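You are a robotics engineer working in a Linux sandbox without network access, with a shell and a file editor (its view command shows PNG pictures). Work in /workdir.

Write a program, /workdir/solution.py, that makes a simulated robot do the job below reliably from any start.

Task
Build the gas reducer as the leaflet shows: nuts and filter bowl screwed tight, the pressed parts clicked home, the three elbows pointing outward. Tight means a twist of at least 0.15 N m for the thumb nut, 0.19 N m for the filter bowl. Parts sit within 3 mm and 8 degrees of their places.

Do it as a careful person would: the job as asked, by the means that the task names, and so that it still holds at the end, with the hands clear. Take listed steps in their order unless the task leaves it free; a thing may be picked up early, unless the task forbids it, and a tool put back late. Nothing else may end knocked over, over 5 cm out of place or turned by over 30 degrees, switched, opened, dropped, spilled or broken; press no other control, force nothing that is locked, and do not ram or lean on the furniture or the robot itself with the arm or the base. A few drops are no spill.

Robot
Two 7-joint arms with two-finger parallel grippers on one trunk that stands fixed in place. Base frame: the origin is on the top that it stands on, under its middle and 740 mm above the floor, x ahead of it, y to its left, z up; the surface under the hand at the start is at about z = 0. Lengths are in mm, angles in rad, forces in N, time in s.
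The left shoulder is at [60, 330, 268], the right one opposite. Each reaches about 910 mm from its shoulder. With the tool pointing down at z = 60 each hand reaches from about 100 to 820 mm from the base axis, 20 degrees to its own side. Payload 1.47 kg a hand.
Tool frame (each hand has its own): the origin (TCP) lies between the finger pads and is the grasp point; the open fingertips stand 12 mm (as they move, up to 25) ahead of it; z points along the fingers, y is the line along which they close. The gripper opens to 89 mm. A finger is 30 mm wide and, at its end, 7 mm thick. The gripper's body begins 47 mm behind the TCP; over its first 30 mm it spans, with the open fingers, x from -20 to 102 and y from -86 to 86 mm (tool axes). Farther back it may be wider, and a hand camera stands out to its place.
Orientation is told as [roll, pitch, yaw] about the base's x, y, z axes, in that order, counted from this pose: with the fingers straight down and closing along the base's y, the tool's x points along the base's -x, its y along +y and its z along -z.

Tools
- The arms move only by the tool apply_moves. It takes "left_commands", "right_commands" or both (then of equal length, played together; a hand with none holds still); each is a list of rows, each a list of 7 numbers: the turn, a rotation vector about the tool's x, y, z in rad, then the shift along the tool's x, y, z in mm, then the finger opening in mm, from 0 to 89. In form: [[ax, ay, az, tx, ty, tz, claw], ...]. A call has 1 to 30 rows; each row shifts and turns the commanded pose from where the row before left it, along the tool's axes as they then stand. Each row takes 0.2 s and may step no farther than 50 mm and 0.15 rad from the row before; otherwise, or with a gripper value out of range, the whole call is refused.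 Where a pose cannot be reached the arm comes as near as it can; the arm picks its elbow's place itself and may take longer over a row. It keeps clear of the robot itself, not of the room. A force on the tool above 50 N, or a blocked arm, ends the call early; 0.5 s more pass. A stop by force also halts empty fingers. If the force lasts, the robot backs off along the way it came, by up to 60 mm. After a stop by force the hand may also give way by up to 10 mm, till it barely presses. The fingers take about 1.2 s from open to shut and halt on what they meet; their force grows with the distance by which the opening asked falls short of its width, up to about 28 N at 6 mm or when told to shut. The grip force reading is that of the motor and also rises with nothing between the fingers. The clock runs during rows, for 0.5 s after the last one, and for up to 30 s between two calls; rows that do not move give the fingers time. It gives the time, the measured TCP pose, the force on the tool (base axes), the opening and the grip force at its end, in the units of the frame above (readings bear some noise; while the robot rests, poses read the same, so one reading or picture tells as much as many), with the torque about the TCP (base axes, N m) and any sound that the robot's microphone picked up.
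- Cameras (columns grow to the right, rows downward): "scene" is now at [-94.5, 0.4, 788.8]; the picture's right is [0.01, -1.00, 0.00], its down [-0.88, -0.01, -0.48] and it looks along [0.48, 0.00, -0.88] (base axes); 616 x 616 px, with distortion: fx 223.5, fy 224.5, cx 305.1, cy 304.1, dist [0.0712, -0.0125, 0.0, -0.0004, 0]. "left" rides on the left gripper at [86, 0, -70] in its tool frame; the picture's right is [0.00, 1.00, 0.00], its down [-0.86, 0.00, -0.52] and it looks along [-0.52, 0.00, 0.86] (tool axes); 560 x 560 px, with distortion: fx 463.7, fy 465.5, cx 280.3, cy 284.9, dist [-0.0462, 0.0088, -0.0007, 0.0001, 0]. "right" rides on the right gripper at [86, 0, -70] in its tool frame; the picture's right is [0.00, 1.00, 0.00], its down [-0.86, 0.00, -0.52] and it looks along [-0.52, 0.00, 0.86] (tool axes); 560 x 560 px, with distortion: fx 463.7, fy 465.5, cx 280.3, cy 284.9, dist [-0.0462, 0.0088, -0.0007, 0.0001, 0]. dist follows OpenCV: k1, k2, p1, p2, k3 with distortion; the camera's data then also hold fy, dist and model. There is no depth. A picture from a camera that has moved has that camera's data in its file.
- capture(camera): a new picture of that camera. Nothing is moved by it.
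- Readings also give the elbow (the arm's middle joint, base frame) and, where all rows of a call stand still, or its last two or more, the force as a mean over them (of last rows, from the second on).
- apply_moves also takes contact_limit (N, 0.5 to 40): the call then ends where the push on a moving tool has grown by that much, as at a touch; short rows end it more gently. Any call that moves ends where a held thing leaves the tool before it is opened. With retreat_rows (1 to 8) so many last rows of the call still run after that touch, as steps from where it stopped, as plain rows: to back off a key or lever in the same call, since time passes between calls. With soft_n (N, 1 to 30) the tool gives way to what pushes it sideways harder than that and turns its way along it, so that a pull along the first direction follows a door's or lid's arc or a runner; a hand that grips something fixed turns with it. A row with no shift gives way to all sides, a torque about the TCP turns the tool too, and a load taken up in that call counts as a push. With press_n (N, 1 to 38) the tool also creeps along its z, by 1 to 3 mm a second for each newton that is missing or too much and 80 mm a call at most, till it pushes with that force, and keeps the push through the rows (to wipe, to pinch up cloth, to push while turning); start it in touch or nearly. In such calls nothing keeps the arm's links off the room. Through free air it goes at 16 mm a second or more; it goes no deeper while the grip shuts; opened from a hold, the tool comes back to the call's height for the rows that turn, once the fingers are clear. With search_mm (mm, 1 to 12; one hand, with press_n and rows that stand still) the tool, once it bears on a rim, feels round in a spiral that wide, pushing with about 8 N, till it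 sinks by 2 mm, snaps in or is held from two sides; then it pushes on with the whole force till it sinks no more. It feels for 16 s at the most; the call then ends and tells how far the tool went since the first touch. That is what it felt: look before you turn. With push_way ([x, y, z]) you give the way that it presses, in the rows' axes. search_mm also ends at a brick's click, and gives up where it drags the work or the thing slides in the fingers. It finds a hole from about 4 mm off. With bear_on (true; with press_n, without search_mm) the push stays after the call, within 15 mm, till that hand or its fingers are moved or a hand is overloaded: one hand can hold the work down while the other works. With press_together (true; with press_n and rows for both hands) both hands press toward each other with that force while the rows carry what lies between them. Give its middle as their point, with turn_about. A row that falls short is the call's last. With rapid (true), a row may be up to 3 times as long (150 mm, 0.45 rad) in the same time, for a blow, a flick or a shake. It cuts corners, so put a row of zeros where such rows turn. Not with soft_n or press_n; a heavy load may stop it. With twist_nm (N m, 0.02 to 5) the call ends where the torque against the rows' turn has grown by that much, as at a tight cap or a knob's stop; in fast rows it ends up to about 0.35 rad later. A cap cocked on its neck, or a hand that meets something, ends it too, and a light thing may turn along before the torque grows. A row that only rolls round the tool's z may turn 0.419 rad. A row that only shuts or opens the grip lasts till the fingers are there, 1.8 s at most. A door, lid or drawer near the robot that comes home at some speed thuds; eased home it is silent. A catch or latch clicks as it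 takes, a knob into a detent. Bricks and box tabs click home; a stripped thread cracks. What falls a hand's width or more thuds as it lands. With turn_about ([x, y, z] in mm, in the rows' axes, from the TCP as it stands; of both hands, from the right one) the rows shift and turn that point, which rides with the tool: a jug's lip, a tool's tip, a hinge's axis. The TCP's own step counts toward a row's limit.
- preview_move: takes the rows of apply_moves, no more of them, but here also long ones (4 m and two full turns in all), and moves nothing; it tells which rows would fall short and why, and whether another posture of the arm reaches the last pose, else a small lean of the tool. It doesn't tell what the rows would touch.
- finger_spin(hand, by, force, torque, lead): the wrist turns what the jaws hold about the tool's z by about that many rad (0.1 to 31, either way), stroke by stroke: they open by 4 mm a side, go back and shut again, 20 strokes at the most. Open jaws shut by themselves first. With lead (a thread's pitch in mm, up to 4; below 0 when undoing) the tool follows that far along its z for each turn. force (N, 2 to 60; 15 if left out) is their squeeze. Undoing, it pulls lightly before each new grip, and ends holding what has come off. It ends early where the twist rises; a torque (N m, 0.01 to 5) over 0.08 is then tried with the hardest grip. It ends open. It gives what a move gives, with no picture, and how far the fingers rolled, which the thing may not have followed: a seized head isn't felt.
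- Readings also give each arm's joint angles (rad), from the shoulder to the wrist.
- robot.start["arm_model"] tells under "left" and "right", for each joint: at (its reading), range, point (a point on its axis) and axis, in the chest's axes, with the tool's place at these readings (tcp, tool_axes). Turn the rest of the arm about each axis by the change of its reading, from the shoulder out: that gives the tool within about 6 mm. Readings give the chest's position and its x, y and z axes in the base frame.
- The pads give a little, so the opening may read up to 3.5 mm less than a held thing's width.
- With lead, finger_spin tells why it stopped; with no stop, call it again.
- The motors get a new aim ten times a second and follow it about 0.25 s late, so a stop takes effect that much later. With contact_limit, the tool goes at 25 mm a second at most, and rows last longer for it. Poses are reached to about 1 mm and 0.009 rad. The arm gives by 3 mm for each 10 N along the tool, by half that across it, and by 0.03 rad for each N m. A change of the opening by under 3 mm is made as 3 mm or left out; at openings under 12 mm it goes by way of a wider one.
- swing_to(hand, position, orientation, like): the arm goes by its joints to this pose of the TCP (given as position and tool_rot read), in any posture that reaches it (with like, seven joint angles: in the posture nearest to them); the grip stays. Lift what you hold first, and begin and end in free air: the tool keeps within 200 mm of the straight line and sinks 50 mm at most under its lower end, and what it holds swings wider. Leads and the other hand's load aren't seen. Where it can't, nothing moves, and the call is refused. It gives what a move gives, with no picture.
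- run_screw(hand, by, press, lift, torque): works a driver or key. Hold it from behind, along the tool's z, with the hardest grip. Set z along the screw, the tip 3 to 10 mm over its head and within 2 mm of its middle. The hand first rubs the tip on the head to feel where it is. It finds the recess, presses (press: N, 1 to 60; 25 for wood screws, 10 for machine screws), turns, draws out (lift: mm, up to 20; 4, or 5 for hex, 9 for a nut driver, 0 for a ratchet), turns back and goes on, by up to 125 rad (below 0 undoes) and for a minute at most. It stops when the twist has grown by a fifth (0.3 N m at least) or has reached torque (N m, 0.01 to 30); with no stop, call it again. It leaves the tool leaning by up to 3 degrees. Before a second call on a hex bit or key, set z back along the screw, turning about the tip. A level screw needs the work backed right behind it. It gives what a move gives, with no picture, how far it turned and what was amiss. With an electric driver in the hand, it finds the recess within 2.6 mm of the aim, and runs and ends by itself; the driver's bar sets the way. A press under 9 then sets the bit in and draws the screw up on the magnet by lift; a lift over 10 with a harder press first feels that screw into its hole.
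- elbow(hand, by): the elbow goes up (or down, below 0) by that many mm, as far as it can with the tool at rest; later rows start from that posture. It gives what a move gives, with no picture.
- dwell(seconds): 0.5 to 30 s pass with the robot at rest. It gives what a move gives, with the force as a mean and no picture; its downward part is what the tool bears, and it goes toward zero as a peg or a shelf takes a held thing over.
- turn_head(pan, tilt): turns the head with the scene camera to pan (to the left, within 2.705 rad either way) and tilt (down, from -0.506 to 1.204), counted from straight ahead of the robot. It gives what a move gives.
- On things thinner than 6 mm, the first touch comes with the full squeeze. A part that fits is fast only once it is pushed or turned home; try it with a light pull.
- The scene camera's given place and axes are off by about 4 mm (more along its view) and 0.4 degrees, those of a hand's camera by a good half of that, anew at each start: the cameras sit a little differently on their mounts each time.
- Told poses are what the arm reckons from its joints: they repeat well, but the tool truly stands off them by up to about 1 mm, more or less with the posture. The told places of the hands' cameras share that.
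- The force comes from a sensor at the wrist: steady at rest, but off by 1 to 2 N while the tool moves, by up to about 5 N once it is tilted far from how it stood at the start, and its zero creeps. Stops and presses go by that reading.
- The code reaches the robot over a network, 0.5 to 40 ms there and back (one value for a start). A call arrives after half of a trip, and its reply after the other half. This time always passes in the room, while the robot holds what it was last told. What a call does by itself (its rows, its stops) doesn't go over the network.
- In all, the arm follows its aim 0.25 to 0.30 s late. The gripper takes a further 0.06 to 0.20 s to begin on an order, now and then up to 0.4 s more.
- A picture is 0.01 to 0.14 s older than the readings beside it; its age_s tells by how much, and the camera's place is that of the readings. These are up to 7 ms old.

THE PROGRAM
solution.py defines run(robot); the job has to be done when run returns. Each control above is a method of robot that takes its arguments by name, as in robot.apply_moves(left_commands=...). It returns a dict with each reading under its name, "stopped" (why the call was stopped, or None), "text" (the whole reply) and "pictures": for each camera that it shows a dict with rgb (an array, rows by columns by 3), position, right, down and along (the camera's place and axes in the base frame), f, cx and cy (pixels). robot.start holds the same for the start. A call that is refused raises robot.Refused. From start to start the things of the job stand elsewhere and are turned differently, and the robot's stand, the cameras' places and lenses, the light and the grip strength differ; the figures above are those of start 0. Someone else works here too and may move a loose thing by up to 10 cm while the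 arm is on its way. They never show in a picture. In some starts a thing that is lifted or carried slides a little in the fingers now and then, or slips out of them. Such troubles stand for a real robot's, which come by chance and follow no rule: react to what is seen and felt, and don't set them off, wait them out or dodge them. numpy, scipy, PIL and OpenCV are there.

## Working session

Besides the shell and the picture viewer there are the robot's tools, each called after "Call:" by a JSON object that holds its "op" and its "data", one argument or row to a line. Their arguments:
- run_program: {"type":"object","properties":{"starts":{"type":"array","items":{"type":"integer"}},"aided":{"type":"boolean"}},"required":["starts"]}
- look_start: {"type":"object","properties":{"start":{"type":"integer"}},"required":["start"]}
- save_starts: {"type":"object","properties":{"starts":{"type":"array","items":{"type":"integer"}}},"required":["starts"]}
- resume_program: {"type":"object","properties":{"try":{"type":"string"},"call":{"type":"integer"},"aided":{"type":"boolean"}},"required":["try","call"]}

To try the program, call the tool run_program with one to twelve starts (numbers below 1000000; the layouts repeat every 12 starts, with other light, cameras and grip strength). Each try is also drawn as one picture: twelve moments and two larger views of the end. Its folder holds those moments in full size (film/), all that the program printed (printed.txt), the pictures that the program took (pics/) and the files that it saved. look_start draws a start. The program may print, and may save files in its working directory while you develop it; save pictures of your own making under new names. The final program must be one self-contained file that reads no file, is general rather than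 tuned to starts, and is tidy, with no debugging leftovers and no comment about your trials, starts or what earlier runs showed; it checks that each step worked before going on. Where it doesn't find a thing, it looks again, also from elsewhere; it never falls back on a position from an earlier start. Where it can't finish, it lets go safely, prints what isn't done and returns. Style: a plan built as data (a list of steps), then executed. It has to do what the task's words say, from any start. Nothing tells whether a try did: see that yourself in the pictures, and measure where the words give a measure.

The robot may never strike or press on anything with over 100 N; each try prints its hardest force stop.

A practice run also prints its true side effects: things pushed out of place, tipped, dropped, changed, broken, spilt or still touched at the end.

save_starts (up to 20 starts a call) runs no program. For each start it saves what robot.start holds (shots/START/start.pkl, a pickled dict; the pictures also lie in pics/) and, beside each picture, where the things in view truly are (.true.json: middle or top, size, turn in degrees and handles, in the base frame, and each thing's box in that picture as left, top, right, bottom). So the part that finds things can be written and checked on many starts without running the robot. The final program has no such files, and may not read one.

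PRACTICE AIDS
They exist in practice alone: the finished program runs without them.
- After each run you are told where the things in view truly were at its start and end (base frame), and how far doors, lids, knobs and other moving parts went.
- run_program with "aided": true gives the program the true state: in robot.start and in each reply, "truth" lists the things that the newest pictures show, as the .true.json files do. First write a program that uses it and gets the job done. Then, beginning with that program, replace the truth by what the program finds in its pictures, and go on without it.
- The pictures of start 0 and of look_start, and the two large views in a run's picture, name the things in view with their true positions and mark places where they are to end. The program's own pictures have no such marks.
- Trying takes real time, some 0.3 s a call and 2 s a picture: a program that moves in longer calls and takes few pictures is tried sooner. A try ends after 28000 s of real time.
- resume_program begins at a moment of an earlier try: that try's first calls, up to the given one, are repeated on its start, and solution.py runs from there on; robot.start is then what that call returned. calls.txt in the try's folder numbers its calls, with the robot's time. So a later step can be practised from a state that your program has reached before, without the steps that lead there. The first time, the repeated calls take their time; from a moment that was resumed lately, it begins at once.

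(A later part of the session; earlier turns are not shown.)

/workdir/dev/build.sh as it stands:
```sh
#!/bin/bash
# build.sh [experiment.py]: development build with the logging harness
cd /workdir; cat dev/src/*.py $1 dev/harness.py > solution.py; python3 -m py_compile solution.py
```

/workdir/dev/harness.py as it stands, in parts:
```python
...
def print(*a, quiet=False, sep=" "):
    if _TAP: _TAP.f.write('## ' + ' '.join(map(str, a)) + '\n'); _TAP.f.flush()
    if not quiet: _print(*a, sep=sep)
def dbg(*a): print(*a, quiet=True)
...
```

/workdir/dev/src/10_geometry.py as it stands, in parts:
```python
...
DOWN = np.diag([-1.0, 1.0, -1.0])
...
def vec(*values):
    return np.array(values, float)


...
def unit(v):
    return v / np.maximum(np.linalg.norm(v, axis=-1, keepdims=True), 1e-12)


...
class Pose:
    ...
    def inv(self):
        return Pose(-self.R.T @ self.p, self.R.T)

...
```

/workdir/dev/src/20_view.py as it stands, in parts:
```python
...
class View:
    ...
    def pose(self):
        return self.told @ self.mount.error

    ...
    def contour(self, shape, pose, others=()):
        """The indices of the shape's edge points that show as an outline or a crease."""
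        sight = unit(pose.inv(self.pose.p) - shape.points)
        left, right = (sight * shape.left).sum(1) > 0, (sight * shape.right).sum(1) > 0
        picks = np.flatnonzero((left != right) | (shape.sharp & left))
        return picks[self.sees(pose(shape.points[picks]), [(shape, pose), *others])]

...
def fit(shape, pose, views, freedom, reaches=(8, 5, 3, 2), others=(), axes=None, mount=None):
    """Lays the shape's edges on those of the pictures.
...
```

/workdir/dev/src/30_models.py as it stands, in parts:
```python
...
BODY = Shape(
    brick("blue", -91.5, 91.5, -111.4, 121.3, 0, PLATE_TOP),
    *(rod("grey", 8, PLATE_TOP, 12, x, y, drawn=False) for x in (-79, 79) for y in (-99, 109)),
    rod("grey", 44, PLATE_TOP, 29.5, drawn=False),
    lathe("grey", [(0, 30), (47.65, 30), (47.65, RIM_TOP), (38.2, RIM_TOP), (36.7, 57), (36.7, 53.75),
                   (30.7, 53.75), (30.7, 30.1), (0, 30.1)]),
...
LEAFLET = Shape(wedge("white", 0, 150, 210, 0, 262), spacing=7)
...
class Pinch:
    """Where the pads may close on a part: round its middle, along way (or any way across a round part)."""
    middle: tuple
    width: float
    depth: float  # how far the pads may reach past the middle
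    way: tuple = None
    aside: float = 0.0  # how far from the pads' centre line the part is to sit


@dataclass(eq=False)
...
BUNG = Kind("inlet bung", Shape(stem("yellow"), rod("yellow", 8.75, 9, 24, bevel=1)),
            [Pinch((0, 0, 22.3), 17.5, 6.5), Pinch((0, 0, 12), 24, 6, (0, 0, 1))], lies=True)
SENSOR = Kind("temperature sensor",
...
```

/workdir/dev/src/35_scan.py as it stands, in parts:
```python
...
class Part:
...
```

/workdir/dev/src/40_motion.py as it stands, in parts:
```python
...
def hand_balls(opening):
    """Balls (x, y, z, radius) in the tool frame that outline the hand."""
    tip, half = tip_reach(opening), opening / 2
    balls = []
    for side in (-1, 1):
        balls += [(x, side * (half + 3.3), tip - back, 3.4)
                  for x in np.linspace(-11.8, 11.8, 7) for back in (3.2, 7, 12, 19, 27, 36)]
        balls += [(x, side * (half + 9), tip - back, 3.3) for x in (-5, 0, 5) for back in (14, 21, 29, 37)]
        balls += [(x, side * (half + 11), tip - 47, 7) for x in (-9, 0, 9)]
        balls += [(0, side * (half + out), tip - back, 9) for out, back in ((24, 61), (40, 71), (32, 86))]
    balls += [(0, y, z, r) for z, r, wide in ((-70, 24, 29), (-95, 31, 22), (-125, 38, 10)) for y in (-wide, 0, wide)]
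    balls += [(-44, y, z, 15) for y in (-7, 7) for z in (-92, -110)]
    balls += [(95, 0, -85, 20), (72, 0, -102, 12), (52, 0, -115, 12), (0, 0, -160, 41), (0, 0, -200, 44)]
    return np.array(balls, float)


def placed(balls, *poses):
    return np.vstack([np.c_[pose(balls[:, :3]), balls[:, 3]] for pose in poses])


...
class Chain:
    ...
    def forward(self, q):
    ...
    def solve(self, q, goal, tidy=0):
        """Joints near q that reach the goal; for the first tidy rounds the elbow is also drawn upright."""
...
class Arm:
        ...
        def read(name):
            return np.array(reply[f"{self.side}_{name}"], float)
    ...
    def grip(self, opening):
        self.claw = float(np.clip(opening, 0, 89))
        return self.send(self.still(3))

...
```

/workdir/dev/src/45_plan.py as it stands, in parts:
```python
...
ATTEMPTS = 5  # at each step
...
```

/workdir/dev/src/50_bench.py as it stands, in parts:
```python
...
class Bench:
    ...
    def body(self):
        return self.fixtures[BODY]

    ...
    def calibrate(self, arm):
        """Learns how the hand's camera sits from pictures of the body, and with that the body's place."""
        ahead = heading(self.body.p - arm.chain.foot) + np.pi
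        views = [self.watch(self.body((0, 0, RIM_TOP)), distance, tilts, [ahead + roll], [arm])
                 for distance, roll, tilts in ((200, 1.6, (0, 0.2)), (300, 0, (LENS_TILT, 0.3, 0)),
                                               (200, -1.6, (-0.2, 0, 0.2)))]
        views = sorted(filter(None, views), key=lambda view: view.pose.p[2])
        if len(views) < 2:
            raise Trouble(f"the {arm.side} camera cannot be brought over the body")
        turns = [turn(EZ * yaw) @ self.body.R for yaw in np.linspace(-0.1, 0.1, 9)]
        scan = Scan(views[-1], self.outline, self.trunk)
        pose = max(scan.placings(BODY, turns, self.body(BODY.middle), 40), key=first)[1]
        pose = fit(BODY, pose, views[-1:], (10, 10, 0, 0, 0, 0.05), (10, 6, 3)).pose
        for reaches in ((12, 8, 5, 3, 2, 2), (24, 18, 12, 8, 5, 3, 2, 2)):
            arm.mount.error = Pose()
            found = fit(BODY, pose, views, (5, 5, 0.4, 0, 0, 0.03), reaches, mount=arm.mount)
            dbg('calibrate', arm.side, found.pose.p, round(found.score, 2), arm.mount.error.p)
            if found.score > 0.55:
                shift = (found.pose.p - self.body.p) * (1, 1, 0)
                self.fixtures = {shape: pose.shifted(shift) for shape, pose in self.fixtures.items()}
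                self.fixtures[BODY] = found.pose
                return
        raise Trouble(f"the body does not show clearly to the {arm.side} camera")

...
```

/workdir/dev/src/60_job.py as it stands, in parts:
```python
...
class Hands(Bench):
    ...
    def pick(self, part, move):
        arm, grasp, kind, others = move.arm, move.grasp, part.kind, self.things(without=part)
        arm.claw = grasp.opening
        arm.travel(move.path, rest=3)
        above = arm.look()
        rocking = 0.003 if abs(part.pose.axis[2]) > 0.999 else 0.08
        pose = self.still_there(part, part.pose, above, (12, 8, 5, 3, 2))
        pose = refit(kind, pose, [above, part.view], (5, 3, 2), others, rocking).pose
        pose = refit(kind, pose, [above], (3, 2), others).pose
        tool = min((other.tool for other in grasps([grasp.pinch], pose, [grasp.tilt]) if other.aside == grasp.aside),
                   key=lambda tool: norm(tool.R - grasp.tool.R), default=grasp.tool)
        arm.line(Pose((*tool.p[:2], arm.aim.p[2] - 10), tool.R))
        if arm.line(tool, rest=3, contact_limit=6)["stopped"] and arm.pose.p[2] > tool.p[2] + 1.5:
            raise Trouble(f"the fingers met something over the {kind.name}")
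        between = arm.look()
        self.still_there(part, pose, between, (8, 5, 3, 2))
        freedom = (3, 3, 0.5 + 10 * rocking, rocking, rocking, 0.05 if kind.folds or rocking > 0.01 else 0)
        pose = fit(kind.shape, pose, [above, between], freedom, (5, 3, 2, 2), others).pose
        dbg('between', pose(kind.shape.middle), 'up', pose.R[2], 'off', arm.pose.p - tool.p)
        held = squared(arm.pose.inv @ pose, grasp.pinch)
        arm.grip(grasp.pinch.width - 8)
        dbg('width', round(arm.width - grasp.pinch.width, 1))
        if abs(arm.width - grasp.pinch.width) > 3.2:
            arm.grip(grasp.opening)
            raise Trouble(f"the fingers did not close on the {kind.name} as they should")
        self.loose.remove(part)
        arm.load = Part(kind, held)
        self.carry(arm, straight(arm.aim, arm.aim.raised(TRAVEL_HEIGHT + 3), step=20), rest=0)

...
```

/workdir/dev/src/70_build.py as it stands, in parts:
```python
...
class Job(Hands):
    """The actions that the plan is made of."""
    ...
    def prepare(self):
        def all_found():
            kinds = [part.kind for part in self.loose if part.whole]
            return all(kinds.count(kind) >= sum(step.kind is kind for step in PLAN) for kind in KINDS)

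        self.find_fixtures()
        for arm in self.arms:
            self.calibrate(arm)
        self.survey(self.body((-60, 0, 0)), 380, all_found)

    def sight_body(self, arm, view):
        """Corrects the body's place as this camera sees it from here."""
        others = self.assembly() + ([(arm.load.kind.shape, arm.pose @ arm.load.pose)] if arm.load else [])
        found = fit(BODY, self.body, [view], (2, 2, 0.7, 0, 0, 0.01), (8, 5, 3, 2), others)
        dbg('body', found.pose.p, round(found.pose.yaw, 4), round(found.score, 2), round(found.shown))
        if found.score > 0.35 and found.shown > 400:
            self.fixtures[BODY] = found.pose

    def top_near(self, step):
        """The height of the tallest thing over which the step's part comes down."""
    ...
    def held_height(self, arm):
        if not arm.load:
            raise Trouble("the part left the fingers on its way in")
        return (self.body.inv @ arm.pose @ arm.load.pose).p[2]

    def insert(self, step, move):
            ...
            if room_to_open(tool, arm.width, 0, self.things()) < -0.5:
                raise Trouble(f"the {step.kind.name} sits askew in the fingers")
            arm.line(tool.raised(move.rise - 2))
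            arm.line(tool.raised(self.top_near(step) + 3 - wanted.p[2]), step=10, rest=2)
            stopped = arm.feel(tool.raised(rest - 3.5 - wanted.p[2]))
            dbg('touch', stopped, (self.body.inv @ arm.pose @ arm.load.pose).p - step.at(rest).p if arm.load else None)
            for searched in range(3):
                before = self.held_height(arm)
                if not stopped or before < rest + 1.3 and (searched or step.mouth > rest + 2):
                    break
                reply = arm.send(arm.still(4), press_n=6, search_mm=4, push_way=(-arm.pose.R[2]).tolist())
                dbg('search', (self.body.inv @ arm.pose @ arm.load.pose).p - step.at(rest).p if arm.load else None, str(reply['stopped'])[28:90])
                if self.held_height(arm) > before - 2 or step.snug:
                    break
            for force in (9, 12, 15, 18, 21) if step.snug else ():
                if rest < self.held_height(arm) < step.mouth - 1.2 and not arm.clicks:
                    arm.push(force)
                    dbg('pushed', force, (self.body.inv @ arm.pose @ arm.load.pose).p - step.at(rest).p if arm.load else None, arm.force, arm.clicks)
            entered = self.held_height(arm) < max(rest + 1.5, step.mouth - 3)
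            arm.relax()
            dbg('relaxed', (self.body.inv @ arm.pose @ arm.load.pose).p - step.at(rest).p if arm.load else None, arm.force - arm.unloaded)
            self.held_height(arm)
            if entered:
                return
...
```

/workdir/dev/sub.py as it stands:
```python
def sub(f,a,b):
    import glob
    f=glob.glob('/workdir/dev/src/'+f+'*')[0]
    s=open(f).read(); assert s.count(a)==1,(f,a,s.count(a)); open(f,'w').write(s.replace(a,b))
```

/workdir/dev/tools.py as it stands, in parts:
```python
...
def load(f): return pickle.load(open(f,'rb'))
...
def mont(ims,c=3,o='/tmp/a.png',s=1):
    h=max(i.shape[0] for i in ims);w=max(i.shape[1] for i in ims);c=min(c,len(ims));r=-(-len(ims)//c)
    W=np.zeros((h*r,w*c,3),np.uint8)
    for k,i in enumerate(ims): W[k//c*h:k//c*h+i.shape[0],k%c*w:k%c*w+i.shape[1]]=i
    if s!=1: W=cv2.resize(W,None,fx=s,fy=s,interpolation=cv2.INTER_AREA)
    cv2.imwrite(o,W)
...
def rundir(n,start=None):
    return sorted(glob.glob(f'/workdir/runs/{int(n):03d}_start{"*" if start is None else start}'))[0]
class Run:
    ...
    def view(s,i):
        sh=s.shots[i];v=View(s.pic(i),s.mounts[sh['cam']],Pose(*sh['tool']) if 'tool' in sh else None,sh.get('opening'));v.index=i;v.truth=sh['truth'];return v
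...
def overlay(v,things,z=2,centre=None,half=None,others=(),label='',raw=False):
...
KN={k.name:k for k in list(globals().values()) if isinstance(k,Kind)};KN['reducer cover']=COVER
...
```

View /tmp/a.png

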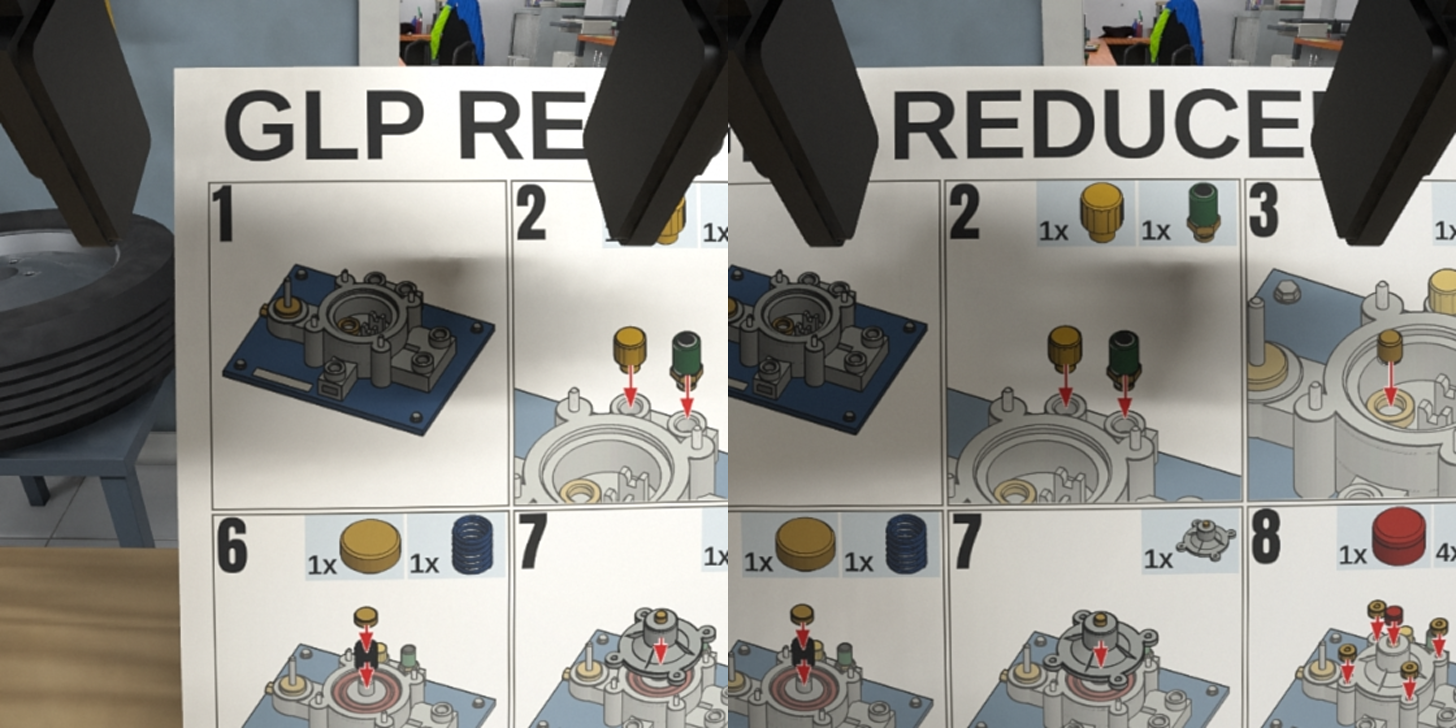

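```bash
cd /workdir && grep -B7 'met something' runs/021_start11/log.txt | cut -c1-400; grep -B12 -m1 'did not close' runs/021_start5/log.txt | grep '##' | cut -c1-200; grep -A22 -m1 'no move' runs/021_start9/log.txt | cut -c1-220 | tail -19; grep -h -B1 '## width' runs/013_start2/log.txt runs/013_start4/log.txt | grep apply | awk '{print $4,$(NF-2),$(NF-1)}' | sed 's/.*\],//' | tr '\n' ';'
```

```text
## move right yaw -0.2 tilt 0.95 open 31.5 to [417. 119.  37.] yaw -3.6 tries 1 price 11.8 effort 1.4 sprawl 0.25 0.06
37 t69.2 apply_moves {'right':(30,[0.57,-0.06,-3.33,-16.04,-0.05,13.0],31.5)} -> [393.7,-56.5,90.6] [-0.012,0.953,-0.204] [0.1,0.9,0.8] [-0.09,-0.07,0.11] 31.3 0.1 q[0.1,0.7,0.4,1.6,0.3,1.6,-2.6] 
38 t70.2 apply_moves {'right':(2,[0.0,0.0,0.0,0.0,0.0,0.0],31.5)} -> [393.7,-56.5,90.8] [-0.012,0.951,-0.204] [0.0,0.9,0.7] [-0.08,-0.06,0.1] 31.3 0.0 q[0.1,0.7,0.4,1.6,0.3,1.6,-2.6] 
39 tNone capture {'camera':'right'} -> #9 
## there [ 0.02 -0.28  0.  ] 0.9 0.89
40 t71.2 apply_moves {'right':(1,[-0.01,-0.0,-0.0,-8.68,-0.08,5.06],31.5)} -> [395.4,-57.2,81.0] [0.002,0.955,-0.193] [0.3,0.9,0.6] [-0.08,-0.04,0.11] 31.3 0.2 q[0.1,0.7,0.4,1.6,0.3,1.6,-2.6] 
41 t73.7 apply_moves {'right':(5,[0.0,0.0,0.0,-42.67,-0.0,30.51],31.5),'contact_limit':6} -> [394.3,-56.5,36.1] [0.0,0.957,-0.195] [0.3,0.9,0.8] [-0.09,-0.06,0.12] 31.3 0.0 q[0.1,0.8,0.4,1.6,0.3,1.5,-2.6] the right wrist leant on something, up to 18 N | stops so far: 1 | stopped in row 2 (right hand): the arm was blocked (hand on something outside); the commanded pose is now the measured one
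## inlet bung: the fingers met something over the inlet bung
## move left yaw -3.82 tilt 0.0 open 23.6 to [492. 407.   9.] yaw -3.93 tries 1 price 14.9 effort 0.0 sprawl 0.12 0.04
## there [-0.27 -0.22  0.  ] 0.73 0.76
## there [-0.41 -0.34  0.  ] 0.7 0.5
## between [130.82 -91.82   7.77] up [-1.    0.01 -0.  ] off [-0.59 -0.26 -0.49]
## width 3.3
## temperature sensor: the fingers did not close on the temperature sensor as they should
36 t78.8 apply_moves {'right':(16,[0.0,0.0,1.92,-41.23,443.07,-216.3],89.0)} -> [376.6,-623.0,329.6] [-0.003,-0.003,2.398] [-0.2,0.1,-0.3] [-0.02,-0.02,0.01] 88.8 0.0 q[0.3,-0.3,-0.9,1.9,-0.2,1.4,0.2] 
37 t80.7 swing_to {'hand':'right','position':[376.6,-623.0,329.6],'orientation':[-0.0029999999999998916,-0.0029999999999998916,2.3980000000000006],'like':[-0.7444732910764255,-0.16047601713423235,-0.0034500442694684738,1
38 tNone preview_move {'left':(19,[-0.0,0.0,0.75,-376.92,845.49,287.94],89.0)} ->  every row is in reach
39 t87.3 apply_moves {'left':(30,[-0.0,0.0,0.75,-393.62,851.49,119.81],89.0)} -> [316.8,-222.3,208.4] [-0.002,-0.005,3.14] [0.1,0.3,0.5] [-0.05,0.01,0.01] 88.8 0.0 q[0.6,0.6,0.7,1.4,-0.4,1.3,1.4] 
40 t88.9 apply_moves {'left':(5,[0.0,0.0,0.0,0.0,0.0,120.77],89.0)} -> [316.6,-222.0,87.1] [-0.004,0.0,3.141] [0.3,0.6,-0.3] [-0.09,0.04,0.01] 88.8 0.0 q[0.6,0.7,0.6,1.6,-0.5,1.0,1.4] 
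41 tNone capture {'camera':'left'} -> #9 
## there [-0.24  0.66  0.  ] 0.67 0.88
42 t91.4 apply_moves {'left':(3,[0.0,0.0,0.0,0.0,0.0,0.0],0.0)} -> [316.5,-222.0,86.9] [-0.004,0.0,3.141] [0.2,0.5,-0.3] [-0.05,0.03,0.01] 0.0 17.7 q[0.6,0.7,0.6,1.6,-0.5,1.0,1.4] 
43 t94.0 apply_moves {'left':(3,[-0.0,-0.0,-0.0,0.2,0.59,40.04],0.0),'contact_limit':5} -> [316.2,-222.0,47.0] [-0.004,0.0,3.141] [0.4,0.2,0.3] [-0.02,0.06,0.01] 0.0 17.9 q[0.7,0.8,0.6,1.6,-0.5,0.9,1.4] 
44 t96.0 apply_moves {'left':(8,[-0.0,-0.0,-0.0,0.5,0.46,9.14],0.0),'contact_limit':3} -> [317.5,-223.0,42.0] [0.005,0.002,3.142] [-0.3,0.5,0.8] [-0.03,-0.04,0.0] 0.0 17.1 q[0.7,0.8,0.6,1.6,-0.5,0.9,1.4] stopped in row 7
45 t100.2 apply_moves {'left':(18,[0.0,0.0,0.0,28.0,0.01,0.06],0.0),'press_n':4} -> [343.9,-224.4,42.3] [0.012,0.0,-3.142] [-1.0,-2.2,4.3] [-0.1,0.09,0.04] 0.0 21.9 q[0.6,0.8,0.6,1.5,-0.5,0.9,1.4] 
46 t101.5 apply_moves {'left':(4,[0.0,0.0,0.0,-0.28,0.5,-1.43],0.0)} -> [344.9,-223.5,41.8] [0.001,-0.004,-3.14] [-0.3,0.1,2.5] [-0.07,0.07,0.02] 0.0 21.6 q[0.7,0.8,0.6,1.5,-0.5,0.9,1.4] 
47 t102.9 apply_moves {'left':(4,[0.0,0.0,0.0,-0.14,0.02,-0.79],0.0)} -> [345.0,-223.4,41.9] [0.001,-0.004,-3.14] [0.0,0.1,0.9] [-0.04,0.04,0.01] 0.0 22.2 q[0.7,0.8,0.6,1.5,-0.5,0.9,1.4] 
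48 t104.9 apply_moves {'left':(7,[0.0,0.0,0.0,-0.25,0.06,-62.0],0.0)} -> [344.7,-223.2,104.2] [0.006,0.0,-3.14] [0.0,0.6,-0.2] [-0.08,0.0,0.0] 0.0 17.9 q[0.6,0.7,0.6,1.5,-0.5,1.1,1.4] 
49 tNone preview_move {'left':(17,[0.01,0.0,-0.75,328.56,-873.31,-228.02],0.0)} ->  every row is in reach
50 t111.6 apply_moves {'left':(30,[0.01,0.0,-0.67,357.31,-778.29,-227.84],0.0)} -> [445.6,564.0,330.1] [0.002,-0.002,-2.478] [0.3,0.8,-0.1] [-0.11,0.05,0.01] 0.0 17.9 q[-0.6,-0.1,0.0,1.9,0.0,1.4,0.1] 
51 t112.7 apply_moves {'left':(3,[0.0,-0.0,-0.08,-16.99,-91.2,-0.03],0.0)} -> [374.2,622.9,329.8] [0.002,-0.001,-2.396] [0.3,0.6,-0.3] [-0.07,0.05,0.01] 0.0 17.6 q[-0.7,-0.2,-0.0,1.9,0.0,1.4,-0.0] 
52 tNone preview_move {'right':(16,[-0.0,-0.0,-1.92,14.66,-437.86,216.05],89.0)} ->  every row is in reach
53 t116.9 apply_moves {'right':(18,[-0.0,-0.0,-1.92,14.66,-437.86,216.05],89.0)} -> [345.0,-204.7,115.0] [0.002,-0.002,-1.969] [-0.1,-0.1,0.1] [0.02,-0.02,0.01] 88.8 0.0 q[0.0,-0.4,0.4,2.8,0.2,0.8,-0.9] 
9.5)} 18.1 22.7;7.6)} 16.0 18.4;3.6999999999999993)} 12.0 19.6;2.1999999999999993)} 11.1 22.3;8.7)} 16.4 20.2;8.7)} 16.8 22.0;16.3)} 25.2 27.5;16.9)} 24.8 27.0;29.4)} 37.6 27.6;12.100000000000001)} 18.5 22.0;12.100000000000001)} 19.5 27.7;12.100000000000001)} 19.5 28.4;12.100000000000001)} 19.1 28.0;12.7)} 20.8 27.2;15.8)} 22.1 21.5;12.7)} 20.8 27.0;29.5)} 38.0 23.9;31.299999999999997)} 39.7 26.7;31.299999999999997)} 39.7 27.4;31.299999999999997)} 39.7 27.9;31.299999999999997)} 39.7 27.5;9.5)} 17.6 24.9;9.5)} 17.6 22.0;7.6)} 16.1 20.4;3.6999999999999993)} 12.1 19.7;2.1999999999999993)} 11.2 24.1;8.7)} 16.7 22.6;16.3)} 25.3 27.5;16.9)} 24.9 21.5;29.4)} 38.1 27.8;12.100000000000001)} 19.1 21.6;12.100000000000001)} 20.0 24.8;12.100000000000001)} 18.5 16.9;12.100000000000001)} 20.0 20.3;12.7)}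 20.9 27.0;15.8)} 22.9 21.8;12.7)} 20.5 21.9;29.5)} 37.6 27.4;29.5)} 37.2 27.6;31.299999999999997)} 39.6 27.3;31.299999999999997)} 39.6 26.8;31.299999999999997)} at 50;
```

```bash
cd /workdir && cat >> dev/tools.py <<'E'
class FakeRobot:
    class Refused(Exception): pass
    def __init__(s,start): s.start=start
def jobof(n,start):
    S=load(rundir(n,start)+'/state.pkl');j=Job(FakeRobot(S['start']));j.outline=S['outline']
    j.fixtures={globals()[k]:Pose(*v) for k,v in S['fixtures'].items()}
    j.loose=[Part(KN[k],Pose(*p),{KN[k]:1.},w) for k,p,w in S['loose']];return j
E
cat > /tmp/t.py <<'E'
exec(open('/workdir/dev/tools.py').read())
j=jobof(21,11);a=j.arms[1];c=a.chain
tool=Pose((394.3,-56.5,36.1),Rotation.from_euler('xyz',[0,.957,-.195]).as_matrix()@DOWN)
q=c.solve(vec(0.1,0.8,0.4,1.6,0.3,1.5,-2.6),tool);L=j.fixtures[LEAFLET]
n=L.R@unit(vec(-262,0,150))
print(q,L.p,L.yaw);P=c.forward(q)[1];print(P,(P-L.p)@n, tool.inv(P[4:]))
b=placed(hand_balls(31),tool);print(((b[:,:3]-L.p)@n-b[:,3]).min())
ims=[]
for s in (11,9,3,5,8,1):
    j=jobof(21,s);L=j.fixtures[LEAFLET];r=Run(21,s)
    vs=[r.view(i) for i,sh in enumerate(r.shots) if sh.get('by')=='watch']
    f=fit(LEAFLET,L,vs,(10,10,0,0,0,.03),(25,15,8,4,2));print(s,L.p,round(L.yaw,3),f.pose.p,round(f.pose.yaw,3),f.score,f.shown,j.body.inv(f.pose.p))
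    if s==11: ims+=[overlay(v,[(LEAFLET,L)],1) for v in sorted(vs,key=lambda v:-len(v.contour(LEAFLET,L)))[:2]]+[overlay(r.view(0),[(LEAFLET,L)],3,L((60,0,100)),93)]
mont(ims,3,s=.8)
E
python3 /tmp/t.py
```

```text
[ 0.11  0.83  0.38  1.64  0.27  1.51 -2.59] [541.97  48.35   0.  ] -0.007888026115983937
[[  59.9  -330.    267.9 ]
 [  59.9  -330.    267.9 ]
 [ 273.99 -306.35  466.57]
 [ 304.76 -283.46  430.67]
 [ 547.98 -127.7   231.  ]
 [ 547.98 -127.7   231.  ]
 [ 514.47  -80.24  122.32]] [548.86 548.86 461.95 417.56 108.35 108.35  83.76] [[  64.54  -40.07 -246.79]
 [  64.54  -40.07 -246.79]
 [  -0.07   -0.   -149.8 ]]
19.19498427691257
11 [541.97  48.35   0.  ] -0.008 [537.82  54.96   0.  ] -0.013 0.8922911927334374 1634.0908284872048 [192.98 -45.25  -0.72]
9 [516.03  77.71   0.  ] 0.001 [517.64  82.02   0.  ] 0.015 0.8163137966158455 2061.035062693297 [172.22 -18.31  -0.05]
3 [522.88  67.87   0.  ] 0.032 [522.95  70.01   0.  ] 0.051 0.709485994292202 2849.6567092295445 [178.49 -30.16  -0.3 ]
5 [483.35  60.13   0.  ] 0.101 [486.33  58.86   0.  ] 0.099 0.7826561602072436 2180.5615825217965 [141.37 -40.46   0.12]
8 [524.54 151.33   0.  ] 0.014 [516.61 153.34   0.  ] 0.014 0.7770644340429512 2164.065165907926 [171.69 -46.89  -0.6 ]
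1 [540.65 196.03   0.  ] -0.056 [527.37 202.55   0.  ] -0.058 0.7275855998272739 1708.634237936063 [182.26   2.1   -0.93]
```

View /tmp/a.png

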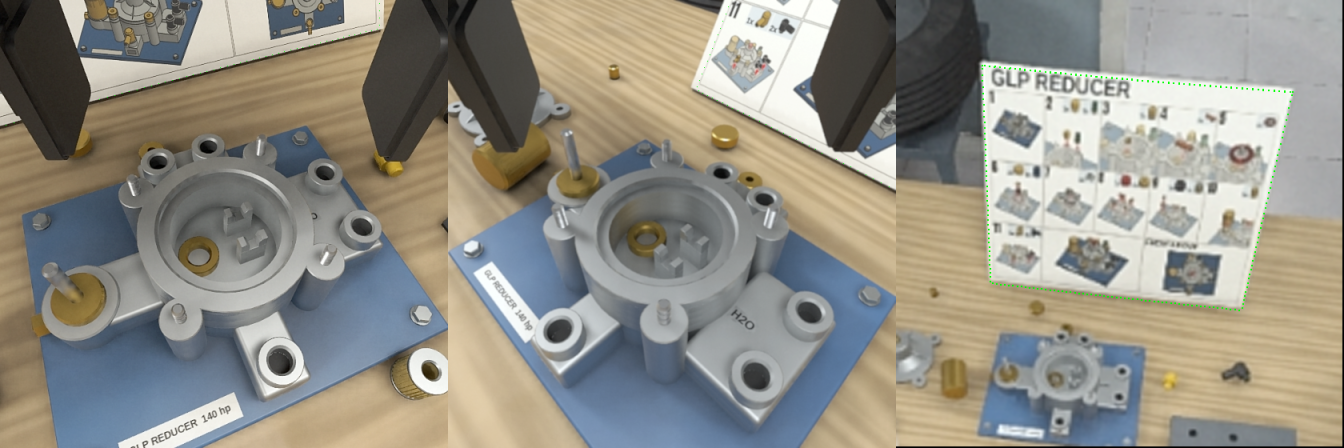

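```bash
cd /workdir && cat > /tmp/p.py <<'E'
exec(open('/workdir/dev/sub.py').read())
sub('40','(52, 0, -115, 12), (0, 0, -160, 41), (0, 0, -200, 44)]','(52, 0, -115, 12)]\n    balls += [(0, 0, -160, 46), (0, 0, -200, 51), (0, 0, -242, 54)]')
sub('50','''                self.fixtures[BODY] = found.pose
                return
''','''                self.fixtures[BODY] = found.pose
                return views
''')
sub('50','''"""Learns how the hand's camera sits from pictures of the body, and with that the body's place."""''','''"""Learns how the hand's camera sits, and where the body is, from pictures of it; returns these."""''')
sub('70','''        for arm in self.arms:
            self.calibrate(arm)
''','''        views = [view for arm in self.arms for view in self.calibrate(arm)]
        found = fit(LEAFLET, self.fixtures[LEAFLET], views, (10, 10, 0, 0, 0, 0.03), (25, 15, 8, 4, 2))
        dbg('leaflet', found.pose.p, found.pose.p - self.fixtures[LEAFLET].p, round(found.score, 2), round(found.shown))
        if found.score > 0.55 and found.shown > 400:
            self.fixtures[LEAFLET] = found.pose
''')
sub('30','''    aside: float = 0.0  # how far from the pads' centre line the part is to sit
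''','''    aside: float = 0.0  # how far from the pads' centre line the part is to sit
    squeeze: float = 8.0  # by how much the opening asked falls short of the width
''')
sub('30','Pinch((0, 0, 22.3), 17.5, 6.5)','Pinch((0, 0, 21), 17.5, 6.5, squeeze=17.5)')
sub('60','arm.grip(grasp.pinch.width - 8)','arm.grip(grasp.pinch.width - grasp.pinch.squeeze)')
sub('60','if abs(arm.width - grasp.pinch.width) > 3.2:','if not -3.2 < arm.width - grasp.pinch.width < 4.8:')
sub('70','''                if not stopped or before < rest + 1.3 and (searched or step.mouth > rest + 2):
                    break
''','''                if not stopped or before < rest + 1.3 and (searched or step.mouth > rest + 2) or step.snug:
                    break
''')
sub('70','''                if self.held_height(arm) > before - 2 or step.snug:''','''                if self.held_height(arm) > before - 2:''')
sub('70','''for force in (9, 12, 15, 18, 21) if step.snug else ():
                if rest < self.held_height(arm) < step.mouth - 1.2 and not arm.clicks:''','''for force in (5, 10, 15, 20, 25, 30, 35) if step.snug else ():
                if step.seat < self.held_height(arm) < step.mouth + 1 - force / 8 and not arm.clicks:''')
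E
python3 /tmp/p.py; cat > dev/e9.py <<'E'

PLAN = PLAN[:1]; ATTEMPTS = 2
E
dev/build.sh dev/e9.py
```

```text
(no output)
```

Call:
{"op": "run_program", "data": {
  "starts": [5,7,8,10,11]
}}

```text
start 5: the program ran to its end; ended at 160 s after 90 calls; force stops 0; side effects: none; picture: runs/022_start5/film.png
truly, at the start (base frame, mm): valve pin middle [381.0, 525.0, 7.0], turned -158.0 degrees; valve lever middle [145.0, 152.0, 4.0], turned 97.0 degrees; diaphragm middle [225.0, 335.0, 11.0], turned -92.0 degrees; main spring middle [227.0, 487.0, 15.0], turned -41.0 degrees; reducer cover middle [356.0, 420.0, 27.0], turned 167.0 degrees; filter element middle [413.0, 290.0, 13.0], turned -147.0 degrees; ring magnet middle [294.0, 280.0, 5.0], turned -150.0 degrees; thumb nut middle [513.0, -201.0, 7.0], turned 16.0 degrees; thumb nut middle [185.0, 72.0, 7.0], turned -101.0 degrees; thumb nut middle [435.0, -71.0, 7.0], turned -61.0 degrees; thumb nut middle [357.0, -295.0, 7.0], turned 59.0 degrees; adjuster cap middle [145.0, -164.0, 7.0], turned -155.0 degrees; filter bowl middle [475.0, 425.0, 19.0], turned -13.0 degrees; water elbow middle [136.0, -42.0, 9.0], turned -56.0 degrees; water elbow middle [439.0, -185.0, 9.0], turned 108.0 degrees; gas elbow middle [367.0, -199.0, 8.0], turned 159.0 degrees
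truly, at the end (base frame, mm): valve lever middle [145.0, 152.0, 4.0], turned 97.0 degrees; diaphragm middle [225.0, 335.0, 11.0], turned -92.0 degrees; reducer cover middle [356.0, 420.0, 27.0], turned 167.0 degrees; filter element middle [413.0, 290.0, 13.0], turned -147.0 degrees; ring magnet middle [294.0, 280.0, 5.0], turned -150.0 degrees; thumb nut middle [513.0, -201.0, 7.0], turned 16.0 degrees; thumb nut middle [185.0, 72.0, 7.0], turned -101.0 degrees; thumb nut middle [435.0, -71.0, 7.0], turned -61.0 degrees; thumb nut middle [357.0, -295.0, 7.0], turned 59.0 degrees; adjuster cap middle [145.0, -164.0, 7.0], turned -155.0 degrees; filter bowl middle [475.0, 425.0, 19.0], turned -13.0 degrees; water elbow middle [136.0, -42.0, 9.0], turned -56.0 degrees; water elbow middle [439.0, -185.0, 9.0], turned 108.0 degrees; gas elbow middle [367.0, -199.0, 8.0], turned 159.0 degrees; temperature sensor middle [130.0, -92.0, 8.0], turned -129.0 degrees; inlet bung middle [417.0, 119.0, 44.0], turned -86.0 degrees
The gas reducer is built.
real 181s, in calls 148s, pictures 18

start 7: the program ran to its end; ended at 160 s after 89 calls; force stops 0; side effects: none; picture: runs/022_start7/film.png
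truly, at the start (base frame, mm): valve pin middle [376.0, 339.0, 7.0], turned 37.0 degrees; valve lever middle [355.0, 282.0, 4.0], turned 11.0 degrees; diaphragm middle [293.0, 415.0, 11.0], turned 30.0 degrees; main spring middle [424.0, 549.0, 15.0], turned 50.0 degrees; spring seat middle [427.0, 310.0, 7.0], turned 3.0 degrees; reducer cover middle [545.0, 422.0, 27.0], turned -178.0 degrees; filter element middle [200.0, 89.0, 13.0], turned 81.0 degrees; ring magnet middle [152.0, 301.0, 5.0], turned -90.0 degrees; thumb nut middle [401.0, -268.0, 7.0], turned -23.0 degrees; thumb nut middle [481.0, 32.0, 7.0], turned 161.0 degrees; thumb nut middle [387.0, -109.0, 7.0], turned -127.0 degrees; thumb nut middle [372.0, -372.0, 7.0], turned -156.0 degrees; adjuster cap middle [260.0, -280.0, 7.0], turned -161.0 degrees; filter bowl middle [218.0, 234.0, 19.0], turned 52.0 degrees; water elbow middle [426.0, -165.0, 9.0], turned 50.0 degrees; water elbow middle [521.0, -208.0, 9.0], turned 51.0 degrees
truly, at the end (base frame, mm): valve lever middle [355.0, 282.0, 4.0], turned 11.0 degrees; diaphragm middle [293.0, 415.0, 11.0], turned 30.0 degrees; main spring middle [424.0, 549.0, 15.0], turned 50.0 degrees; spring seat middle [427.0, 310.0, 7.0], turned 3.0 degrees; reducer cover middle [545.0, 422.0, 27.0], turned -178.0 degrees; filter element middle [200.0, 89.0, 13.0], turned 81.0 degrees; ring magnet middle [152.0, 301.0, 5.0], turned -90.0 degrees; thumb nut middle [401.0, -268.0, 7.0], turned -23.0 degrees; thumb nut middle [481.0, 32.0, 7.0], turned 161.0 degrees; thumb nut middle [387.0, -109.0, 7.0], turned -127.0 degrees; thumb nut middle [372.0, -372.0, 7.0], turned -156.0 degrees; adjuster cap middle [260.0, -280.0, 7.0], turned -161.0 degrees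; filter bowl middle [218.0, 234.0, 19.0], turned 52.0 degrees; water elbow middle [426.0, -165.0, 9.0], turned 50.0 degrees; water elbow middle [521.0, -208.0, 9.0], turned 51.0 degrees; gas elbow middle [156.0, -119.0, 8.0], turned -77.0 degrees
The gas reducer is built.
real 177s, in calls 146s, pictures 17

start 8: the program ran to its end; ended at 112 s after 65 calls; force stops 0; side effects: none; picture: runs/022_start8/film.png
truly, at the start (base frame, mm): valve pin middle [480.0, 212.0, 7.0], turned 0.0 degrees; spring seat middle [358.0, 420.0, 7.0], turned 88.0 degrees; reducer cover middle [418.0, 520.0, 27.0], turned -80.0 degrees; filter element middle [463.0, 291.0, 13.0], turned -76.0 degrees; ring magnet middle [399.0, 367.0, 5.0], turned -12.0 degrees; thumb nut middle [63.0, 164.0, 7.0], turned -51.0 degrees; thumb nut middle [361.0, -123.0, 7.0], turned -69.0 degrees; thumb nut middle [375.0, -78.0, 7.0], turned -91.0 degrees; thumb nut middle [360.0, 11.0, 7.0], turned 91.0 degrees; adjuster cap middle [408.0, -155.0, 7.0], turned 20.0 degrees; filter bowl middle [556.0, 485.0, 19.0], turned -88.0 degrees; water elbow middle [141.0, -77.0, 9.0], turned 87.0 degrees; water elbow middle [182.0, 198.0, 9.0], turned 174.0 degrees; gas elbow middle [482.0, -228.0, 8.0], turned -92.0 degrees; temperature sensor middle [125.0, 154.0, 8.0], turned 11.0 degrees; inlet bung middle [216.0, 124.0, 9.0], turned 121.0 degrees
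truly, at the end (base frame, mm): valve pin middle [480.0, 212.0, 7.0], turned 0.0 degrees; diaphragm middle [217.0, 479.0, 11.0], turned -118.0 degrees; spring seat middle [358.0, 420.0, 7.0], turned 88.0 degrees; reducer cover middle [418.0, 520.0, 27.0], turned -80.0 degrees; filter element middle [463.0, 291.0, 13.0], turned -76.0 degrees; ring magnet middle [399.0, 367.0, 5.0], turned -12.0 degrees; thumb nut middle [63.0, 164.0, 7.0], turned -51.0 degrees; thumb nut middle [361.0, -123.0, 7.0], turned -69.0 degrees; thumb nut middle [375.0, -78.0, 7.0], turned -91.0 degrees; thumb nut middle [360.0, 11.0, 7.0], turned 91.0 degrees; adjuster cap middle [408.0, -155.0, 7.0], turned 20.0 degrees; filter bowl middle [556.0, 485.0, 19.0], turned -88.0 degrees; water elbow middle [141.0, -77.0, 9.0], turned 87.0 degrees; water elbow middle [182.0, 198.0, 9.0], turned 174.0 degrees; gas elbow middle [482.0, -228.0, 8.0], turned -92.0 degrees; temperature sensor middle [125.0, 154.0, 8.0], turned 11.0 degrees
The gas reducer is built.
real 120s, in calls 107s, pictures 13

start 10: the program ran to its end; ended at 163 s after 92 calls; force stops 0; side effects: none; picture: runs/022_start10/film.png
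truly, at the start (base frame, mm): valve pin middle [294.0, 261.0, 7.0], turned -162.0 degrees; valve lever middle [236.0, 369.0, 4.0], turned -12.0 degrees; diaphragm middle [137.0, -4.0, 11.0], turned 91.0 degrees; main spring middle [467.0, -47.0, 15.0], turned 76.0 degrees; spring seat middle [397.0, 267.0, 7.0], turned 27.0 degrees; reducer cover middle [149.0, 137.0, 27.0], turned -139.0 degrees; filter element middle [369.0, 130.0, 13.0], turned 31.0 degrees; ring magnet middle [349.0, 244.0, 5.0], turned -78.0 degrees; thumb nut middle [197.0, -120.0, 7.0], turned 34.0 degrees; thumb nut middle [442.0, -248.0, 7.0], turned 167.0 degrees; thumb nut middle [420.0, -313.0, 7.0], turned -122.0 degrees; thumb nut middle [146.0, -194.0, 7.0], turned -107.0 degrees; adjuster cap middle [234.0, -465.0, 7.0], turned 46.0 degrees; filter bowl middle [533.0, 179.0, 19.0], turned 126.0 degrees; water elbow middle [206.0, -400.0, 9.0], turned -173.0 degrees; water elbow middle [356.0, -537.0, 9.0], turned -90.0 degrees
truly, at the end (base frame, mm): valve lever middle [236.0, 369.0, 4.0], turned -12.0 degrees; diaphragm middle [137.0, -4.0, 11.0], turned 91.0 degrees; main spring middle [467.0, -47.0, 15.0], turned 76.0 degrees; spring seat middle [397.0, 267.0, 7.0], turned 27.0 degrees; reducer cover middle [149.0, 137.0, 27.0], turned -139.0 degrees; filter element middle [369.0, 130.0, 13.0], turned 31.0 degrees; ring magnet middle [349.0, 244.0, 5.0], turned -78.0 degrees; thumb nut middle [197.0, -120.0, 7.0], turned 34.0 degrees; thumb nut middle [442.0, -248.0, 7.0], turned 167.0 degrees; thumb nut middle [420.0, -313.0, 7.0], turned -122.0 degrees; thumb nut middle [146.0, -194.0, 7.0], turned -107.0 degrees; adjuster cap middle [234.0, -465.0, 7.0], turned 46.0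 degrees; filter bowl middle [533.0, 179.0, 19.0], turned 126.0 degrees; water elbow middle [206.0, -400.0, 9.0], turned -173.0 degrees; water elbow middle [356.0, -537.0, 9.0], turned -90.0 degrees; gas elbow middle [391.0, -221.0, 8.0], turned 9.0 degrees
The gas reducer is built.
real 181s, in calls 155s, pictures 17

start 11: the program ran to its end; ended at 150 s after 86 calls; force stops 0; side effects: none; picture: runs/022_start11/film.png
truly, at the start (base frame, mm): valve pin middle [499.0, 345.0, 7.0], turned 5.0 degrees; valve lever middle [263.0, 364.0, 4.0], turned -142.0 degrees; diaphragm middle [133.0, 195.0, 11.0], turned -33.0 degrees; main spring middle [395.0, 504.0, 15.0], turned -141.0 degrees; spring seat middle [489.0, 172.0, 7.0], turned -6.0 degrees; reducer cover middle [374.0, 364.0, 27.0], turned -93.0 degrees; filter element middle [239.0, 25.0, 13.0], turned 7.0 degrees; thumb nut middle [417.0, -344.0, 7.0], turned 42.0 degrees; thumb nut middle [453.0, 117.0, 7.0], turned 104.0 degrees; thumb nut middle [106.0, -123.0, 7.0], turned 74.0 degrees; thumb nut middle [169.0, -84.0, 7.0], turned -8.0 degrees; adjuster cap middle [155.0, 55.0, 7.0], turned -20.0 degrees; filter bowl middle [333.0, 271.0, 19.0], turned 14.0 degrees; water elbow middle [200.0, -364.0, 9.0], turned -130.0 degrees; water elbow middle [401.0, -154.0, 9.0], turned 120.0 degrees; gas elbow middle [81.0, -53.0, 8.0], turned 64.0 degrees
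truly, at the end (base frame, mm): valve pin middle [499.0, 345.0, 7.0], turned 5.0 degrees; valve lever middle [263.0, 364.0, 4.0], turned -142.0 degrees; diaphragm middle [133.0, 195.0, 11.0], turned -33.0 degrees; main spring middle [395.0, 504.0, 15.0], turned -141.0 degrees; spring seat middle [489.0, 172.0, 7.0], turned -6.0 degrees; reducer cover middle [374.0, 364.0, 27.0], turned -93.0 degrees; filter element middle [239.0, 25.0, 13.0], turned 7.0 degrees; thumb nut middle [417.0, -344.0, 7.0], turned 42.0 degrees; thumb nut middle [453.0, 117.0, 7.0], turned 104.0 degrees; thumb nut middle [106.0, -123.0, 7.0], turned 74.0 degrees; thumb nut middle [169.0, -84.0, 7.0], turned -8.0 degrees; adjuster cap middle [155.0, 55.0, 7.0], turned -20.0 degrees; filter bowl middle [333.0, 271.0, 19.0], turned 14.0 degrees; water elbow middle [200.0, -364.0, 9.0], turned -130.0 degrees; water elbow middle [401.0, -154.0, 9.0], turned 120.0 degrees; gas elbow middle [81.0, -53.0, 8.0], turned 64.0 degrees
The gas reducer is built.
real 163s, in calls 149s, pictures 15
```

```bash
cd /workdir && for s in 5 7 8 10 11; do echo "--- $s"; grep '##' runs/022_start$s/log.txt | grep -E 'leaflet|touch|search|pushed|measure|top|pressed|relaxed' | cut -c4-140 | sed 's/  */ /g'; grep -B1 '## width' runs/022_start$s/log.txt | grep apply | awk '{print $(NF-1)}'; done
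```

```text
--- 5
leaflet [486.26 59.64 0. ] [ 2.83 -0.75 0. ] 0.74 1863
touch True [ 0. -0.13 7.53]
pushed 5 [ 0.06 -0.06 6.93] [-0.5 -0.8 5.1] 0
pushed 10 [-0.08 -0.12 5.97] [-1.8 -1.1 11. ] 0
pushed 15 [ 0.13 -0.1 4.72] [-2. -1.1 16.1] 0
pushed 20 [-0.17 -0.22 3.73] [-1.1 -0.3 21.5] 0
pushed 25 [ 0.1 0.03 -0.89] [ 0.3 1.2 25.4] 1
relaxed [ 0.21 -0.56 -0.91] [2.9 2.3 0. ]
measure 1 [-0.03 0.01 0.21] [-0.24 -0.11] yaw 104.6 0.81 352
28.1
27.3
--- 7
leaflet [520.54 90.2 0. ] [-1.8 5.55 0. ] 0.89 1598
touch True [ 0.31 -0.11 7.43]
pushed 5 [0.56 0.19 5.85] [ 1.6 -3.2 4.2] 0
pushed 10 [0.38 0.09 5.09] [ 2.3 -4. 8.5] 0
pushed 15 [ 0.48 -0.15 3.71] [ 2. -3.3 13.7] 0
pushed 20 [0.3 0.06 3.19] [ 0.6 -2.1 19.4] 0
pushed 25 [0.45 0.48 1.86] [ 0.8 -2.5 25.5] 0
pushed 30 [ 0.87 0.39 -2.4 ] [ 2.6 -3.6 30.6] 1
relaxed [ 0.89 0.56 -2.29] [ 2.5 -0.3 -0.3]
measure 1 [ 0.46 -0.03 1.58] [2.12 3.22] yaw -135.0 0.82 366
28.0
28.0
--- 8
leaflet [516.7 155.59 0. ] [-7.96 4.25 0. ] 0.85 1479
touch True [-0.13 0.07 5.58]
pushed 5 [-0.41 0.17 4.86] [-0.8 0.3 5.2] 0
pushed 10 [-0.34 0.32 3.19] [-1.9 -0.4 10.7] 0
pushed 15 [-0.45 0.16 2.64] [-1.3 0.5 15.6] 0
pushed 20 [-0.36 0.34 -1.76] [-0.5 2.9 16.9] 1
relaxed [-0.45 0.12 -1.84] [1.6 1.7 2.1]
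measure 1 [-0.24 0.46 0.5 ] [ 1.01 -3.61] yaw 105.6 0.82 358
27.9
--- 10
leaflet [538.02 -97.17 0. ] [-2.74 0.68 0. ] 0.83 1239
touch True [0.08 0.23 6.53]
pushed 5 [0.04 0.19 6.03] [-0.2 0.4 4.2] 0
pushed 10 [0.23 0.32 4.89] [0.1 0.2 9.7] 0
pushed 15 [0.04 0.22 3.69] [ 0.7 -0.1 15.3] 0
pushed 20 [0.02 0.34 3.01] [ 1.1 -1.6 21.2] 0
pushed 25 [0.36 0.45 1.94] [ 0.4 -1.5 25.9] 0
pushed 30 [-0.17 -0.06 -1.19] [ 1.2 -1.9 30.7] 0
pushed 35 [-0.16 -0.03 -1.31] [ 1.8 -2.2 36.5] 0
relaxed [-0.28 -0.04 -1.17] [1.5 0.8 2.7]
measure 1 [-0.11 0.13 4.27] [-0.47 -0.28] yaw -116.0 0.78 365
top 4.66
pressed 12 4.06 [-0.5 -1.1 12. ] 0
pressed 18 3.86 [-1.5 -2.4 20.4] 0
pressed 24 0.36 [-2.3 -3. 26.6] 1
measure 1 [0.04 0.23 0.62] [0.15 0.58] yaw -116.0 0.74 407
27.9
--- 11
leaflet [537.61 54.26 0. ] [-4.24 5.73 0. ] 0.87 1441
touch True [-0.34 0.35 5.28]
pushed 5 [-0.25 0.33 4.98] [-0.1 1.7 4.9] 0
pushed 10 [-0.12 0.53 3.71] [-0.7 1.6 10.5] 0
pushed 15 [-0.08 0.62 3.37] [-2.1 0.9 15.7] 0
pushed 20 [-0.05 0.41 2.08] [-1.5 1.5 20.9] 0
pushed 25 [-0.24 0.46 1.19] [-2.3 0.1 26.4] 0
pushed 30 [-0.09 0.36 -1.13] [-2.2 3. 30.5] 0
pushed 35 [-0.03 0.35 -1.15] [-3.3 0.9 37.8] 0
relaxed [-0.14 -0.08 -1.28] [2.2 1.2 2.4]
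measure 1 [-0.33 0.67 1.11] [-1.9 -3.6] yaw 108.6 0.83 362
top 1.83
pressed 12 1.33 [-0.3 -1.3 12.9] 0
pressed 18 0.13 [ 0.2 -0.8 19.3] 1
measure 1 [ 0.12 -0.1 -0.09] [ 0.42 -0.33] yaw 108.6 0.72 419
28.1
```

```bash
cd /workdir && dev/build.sh
```

```text
(no output)
```

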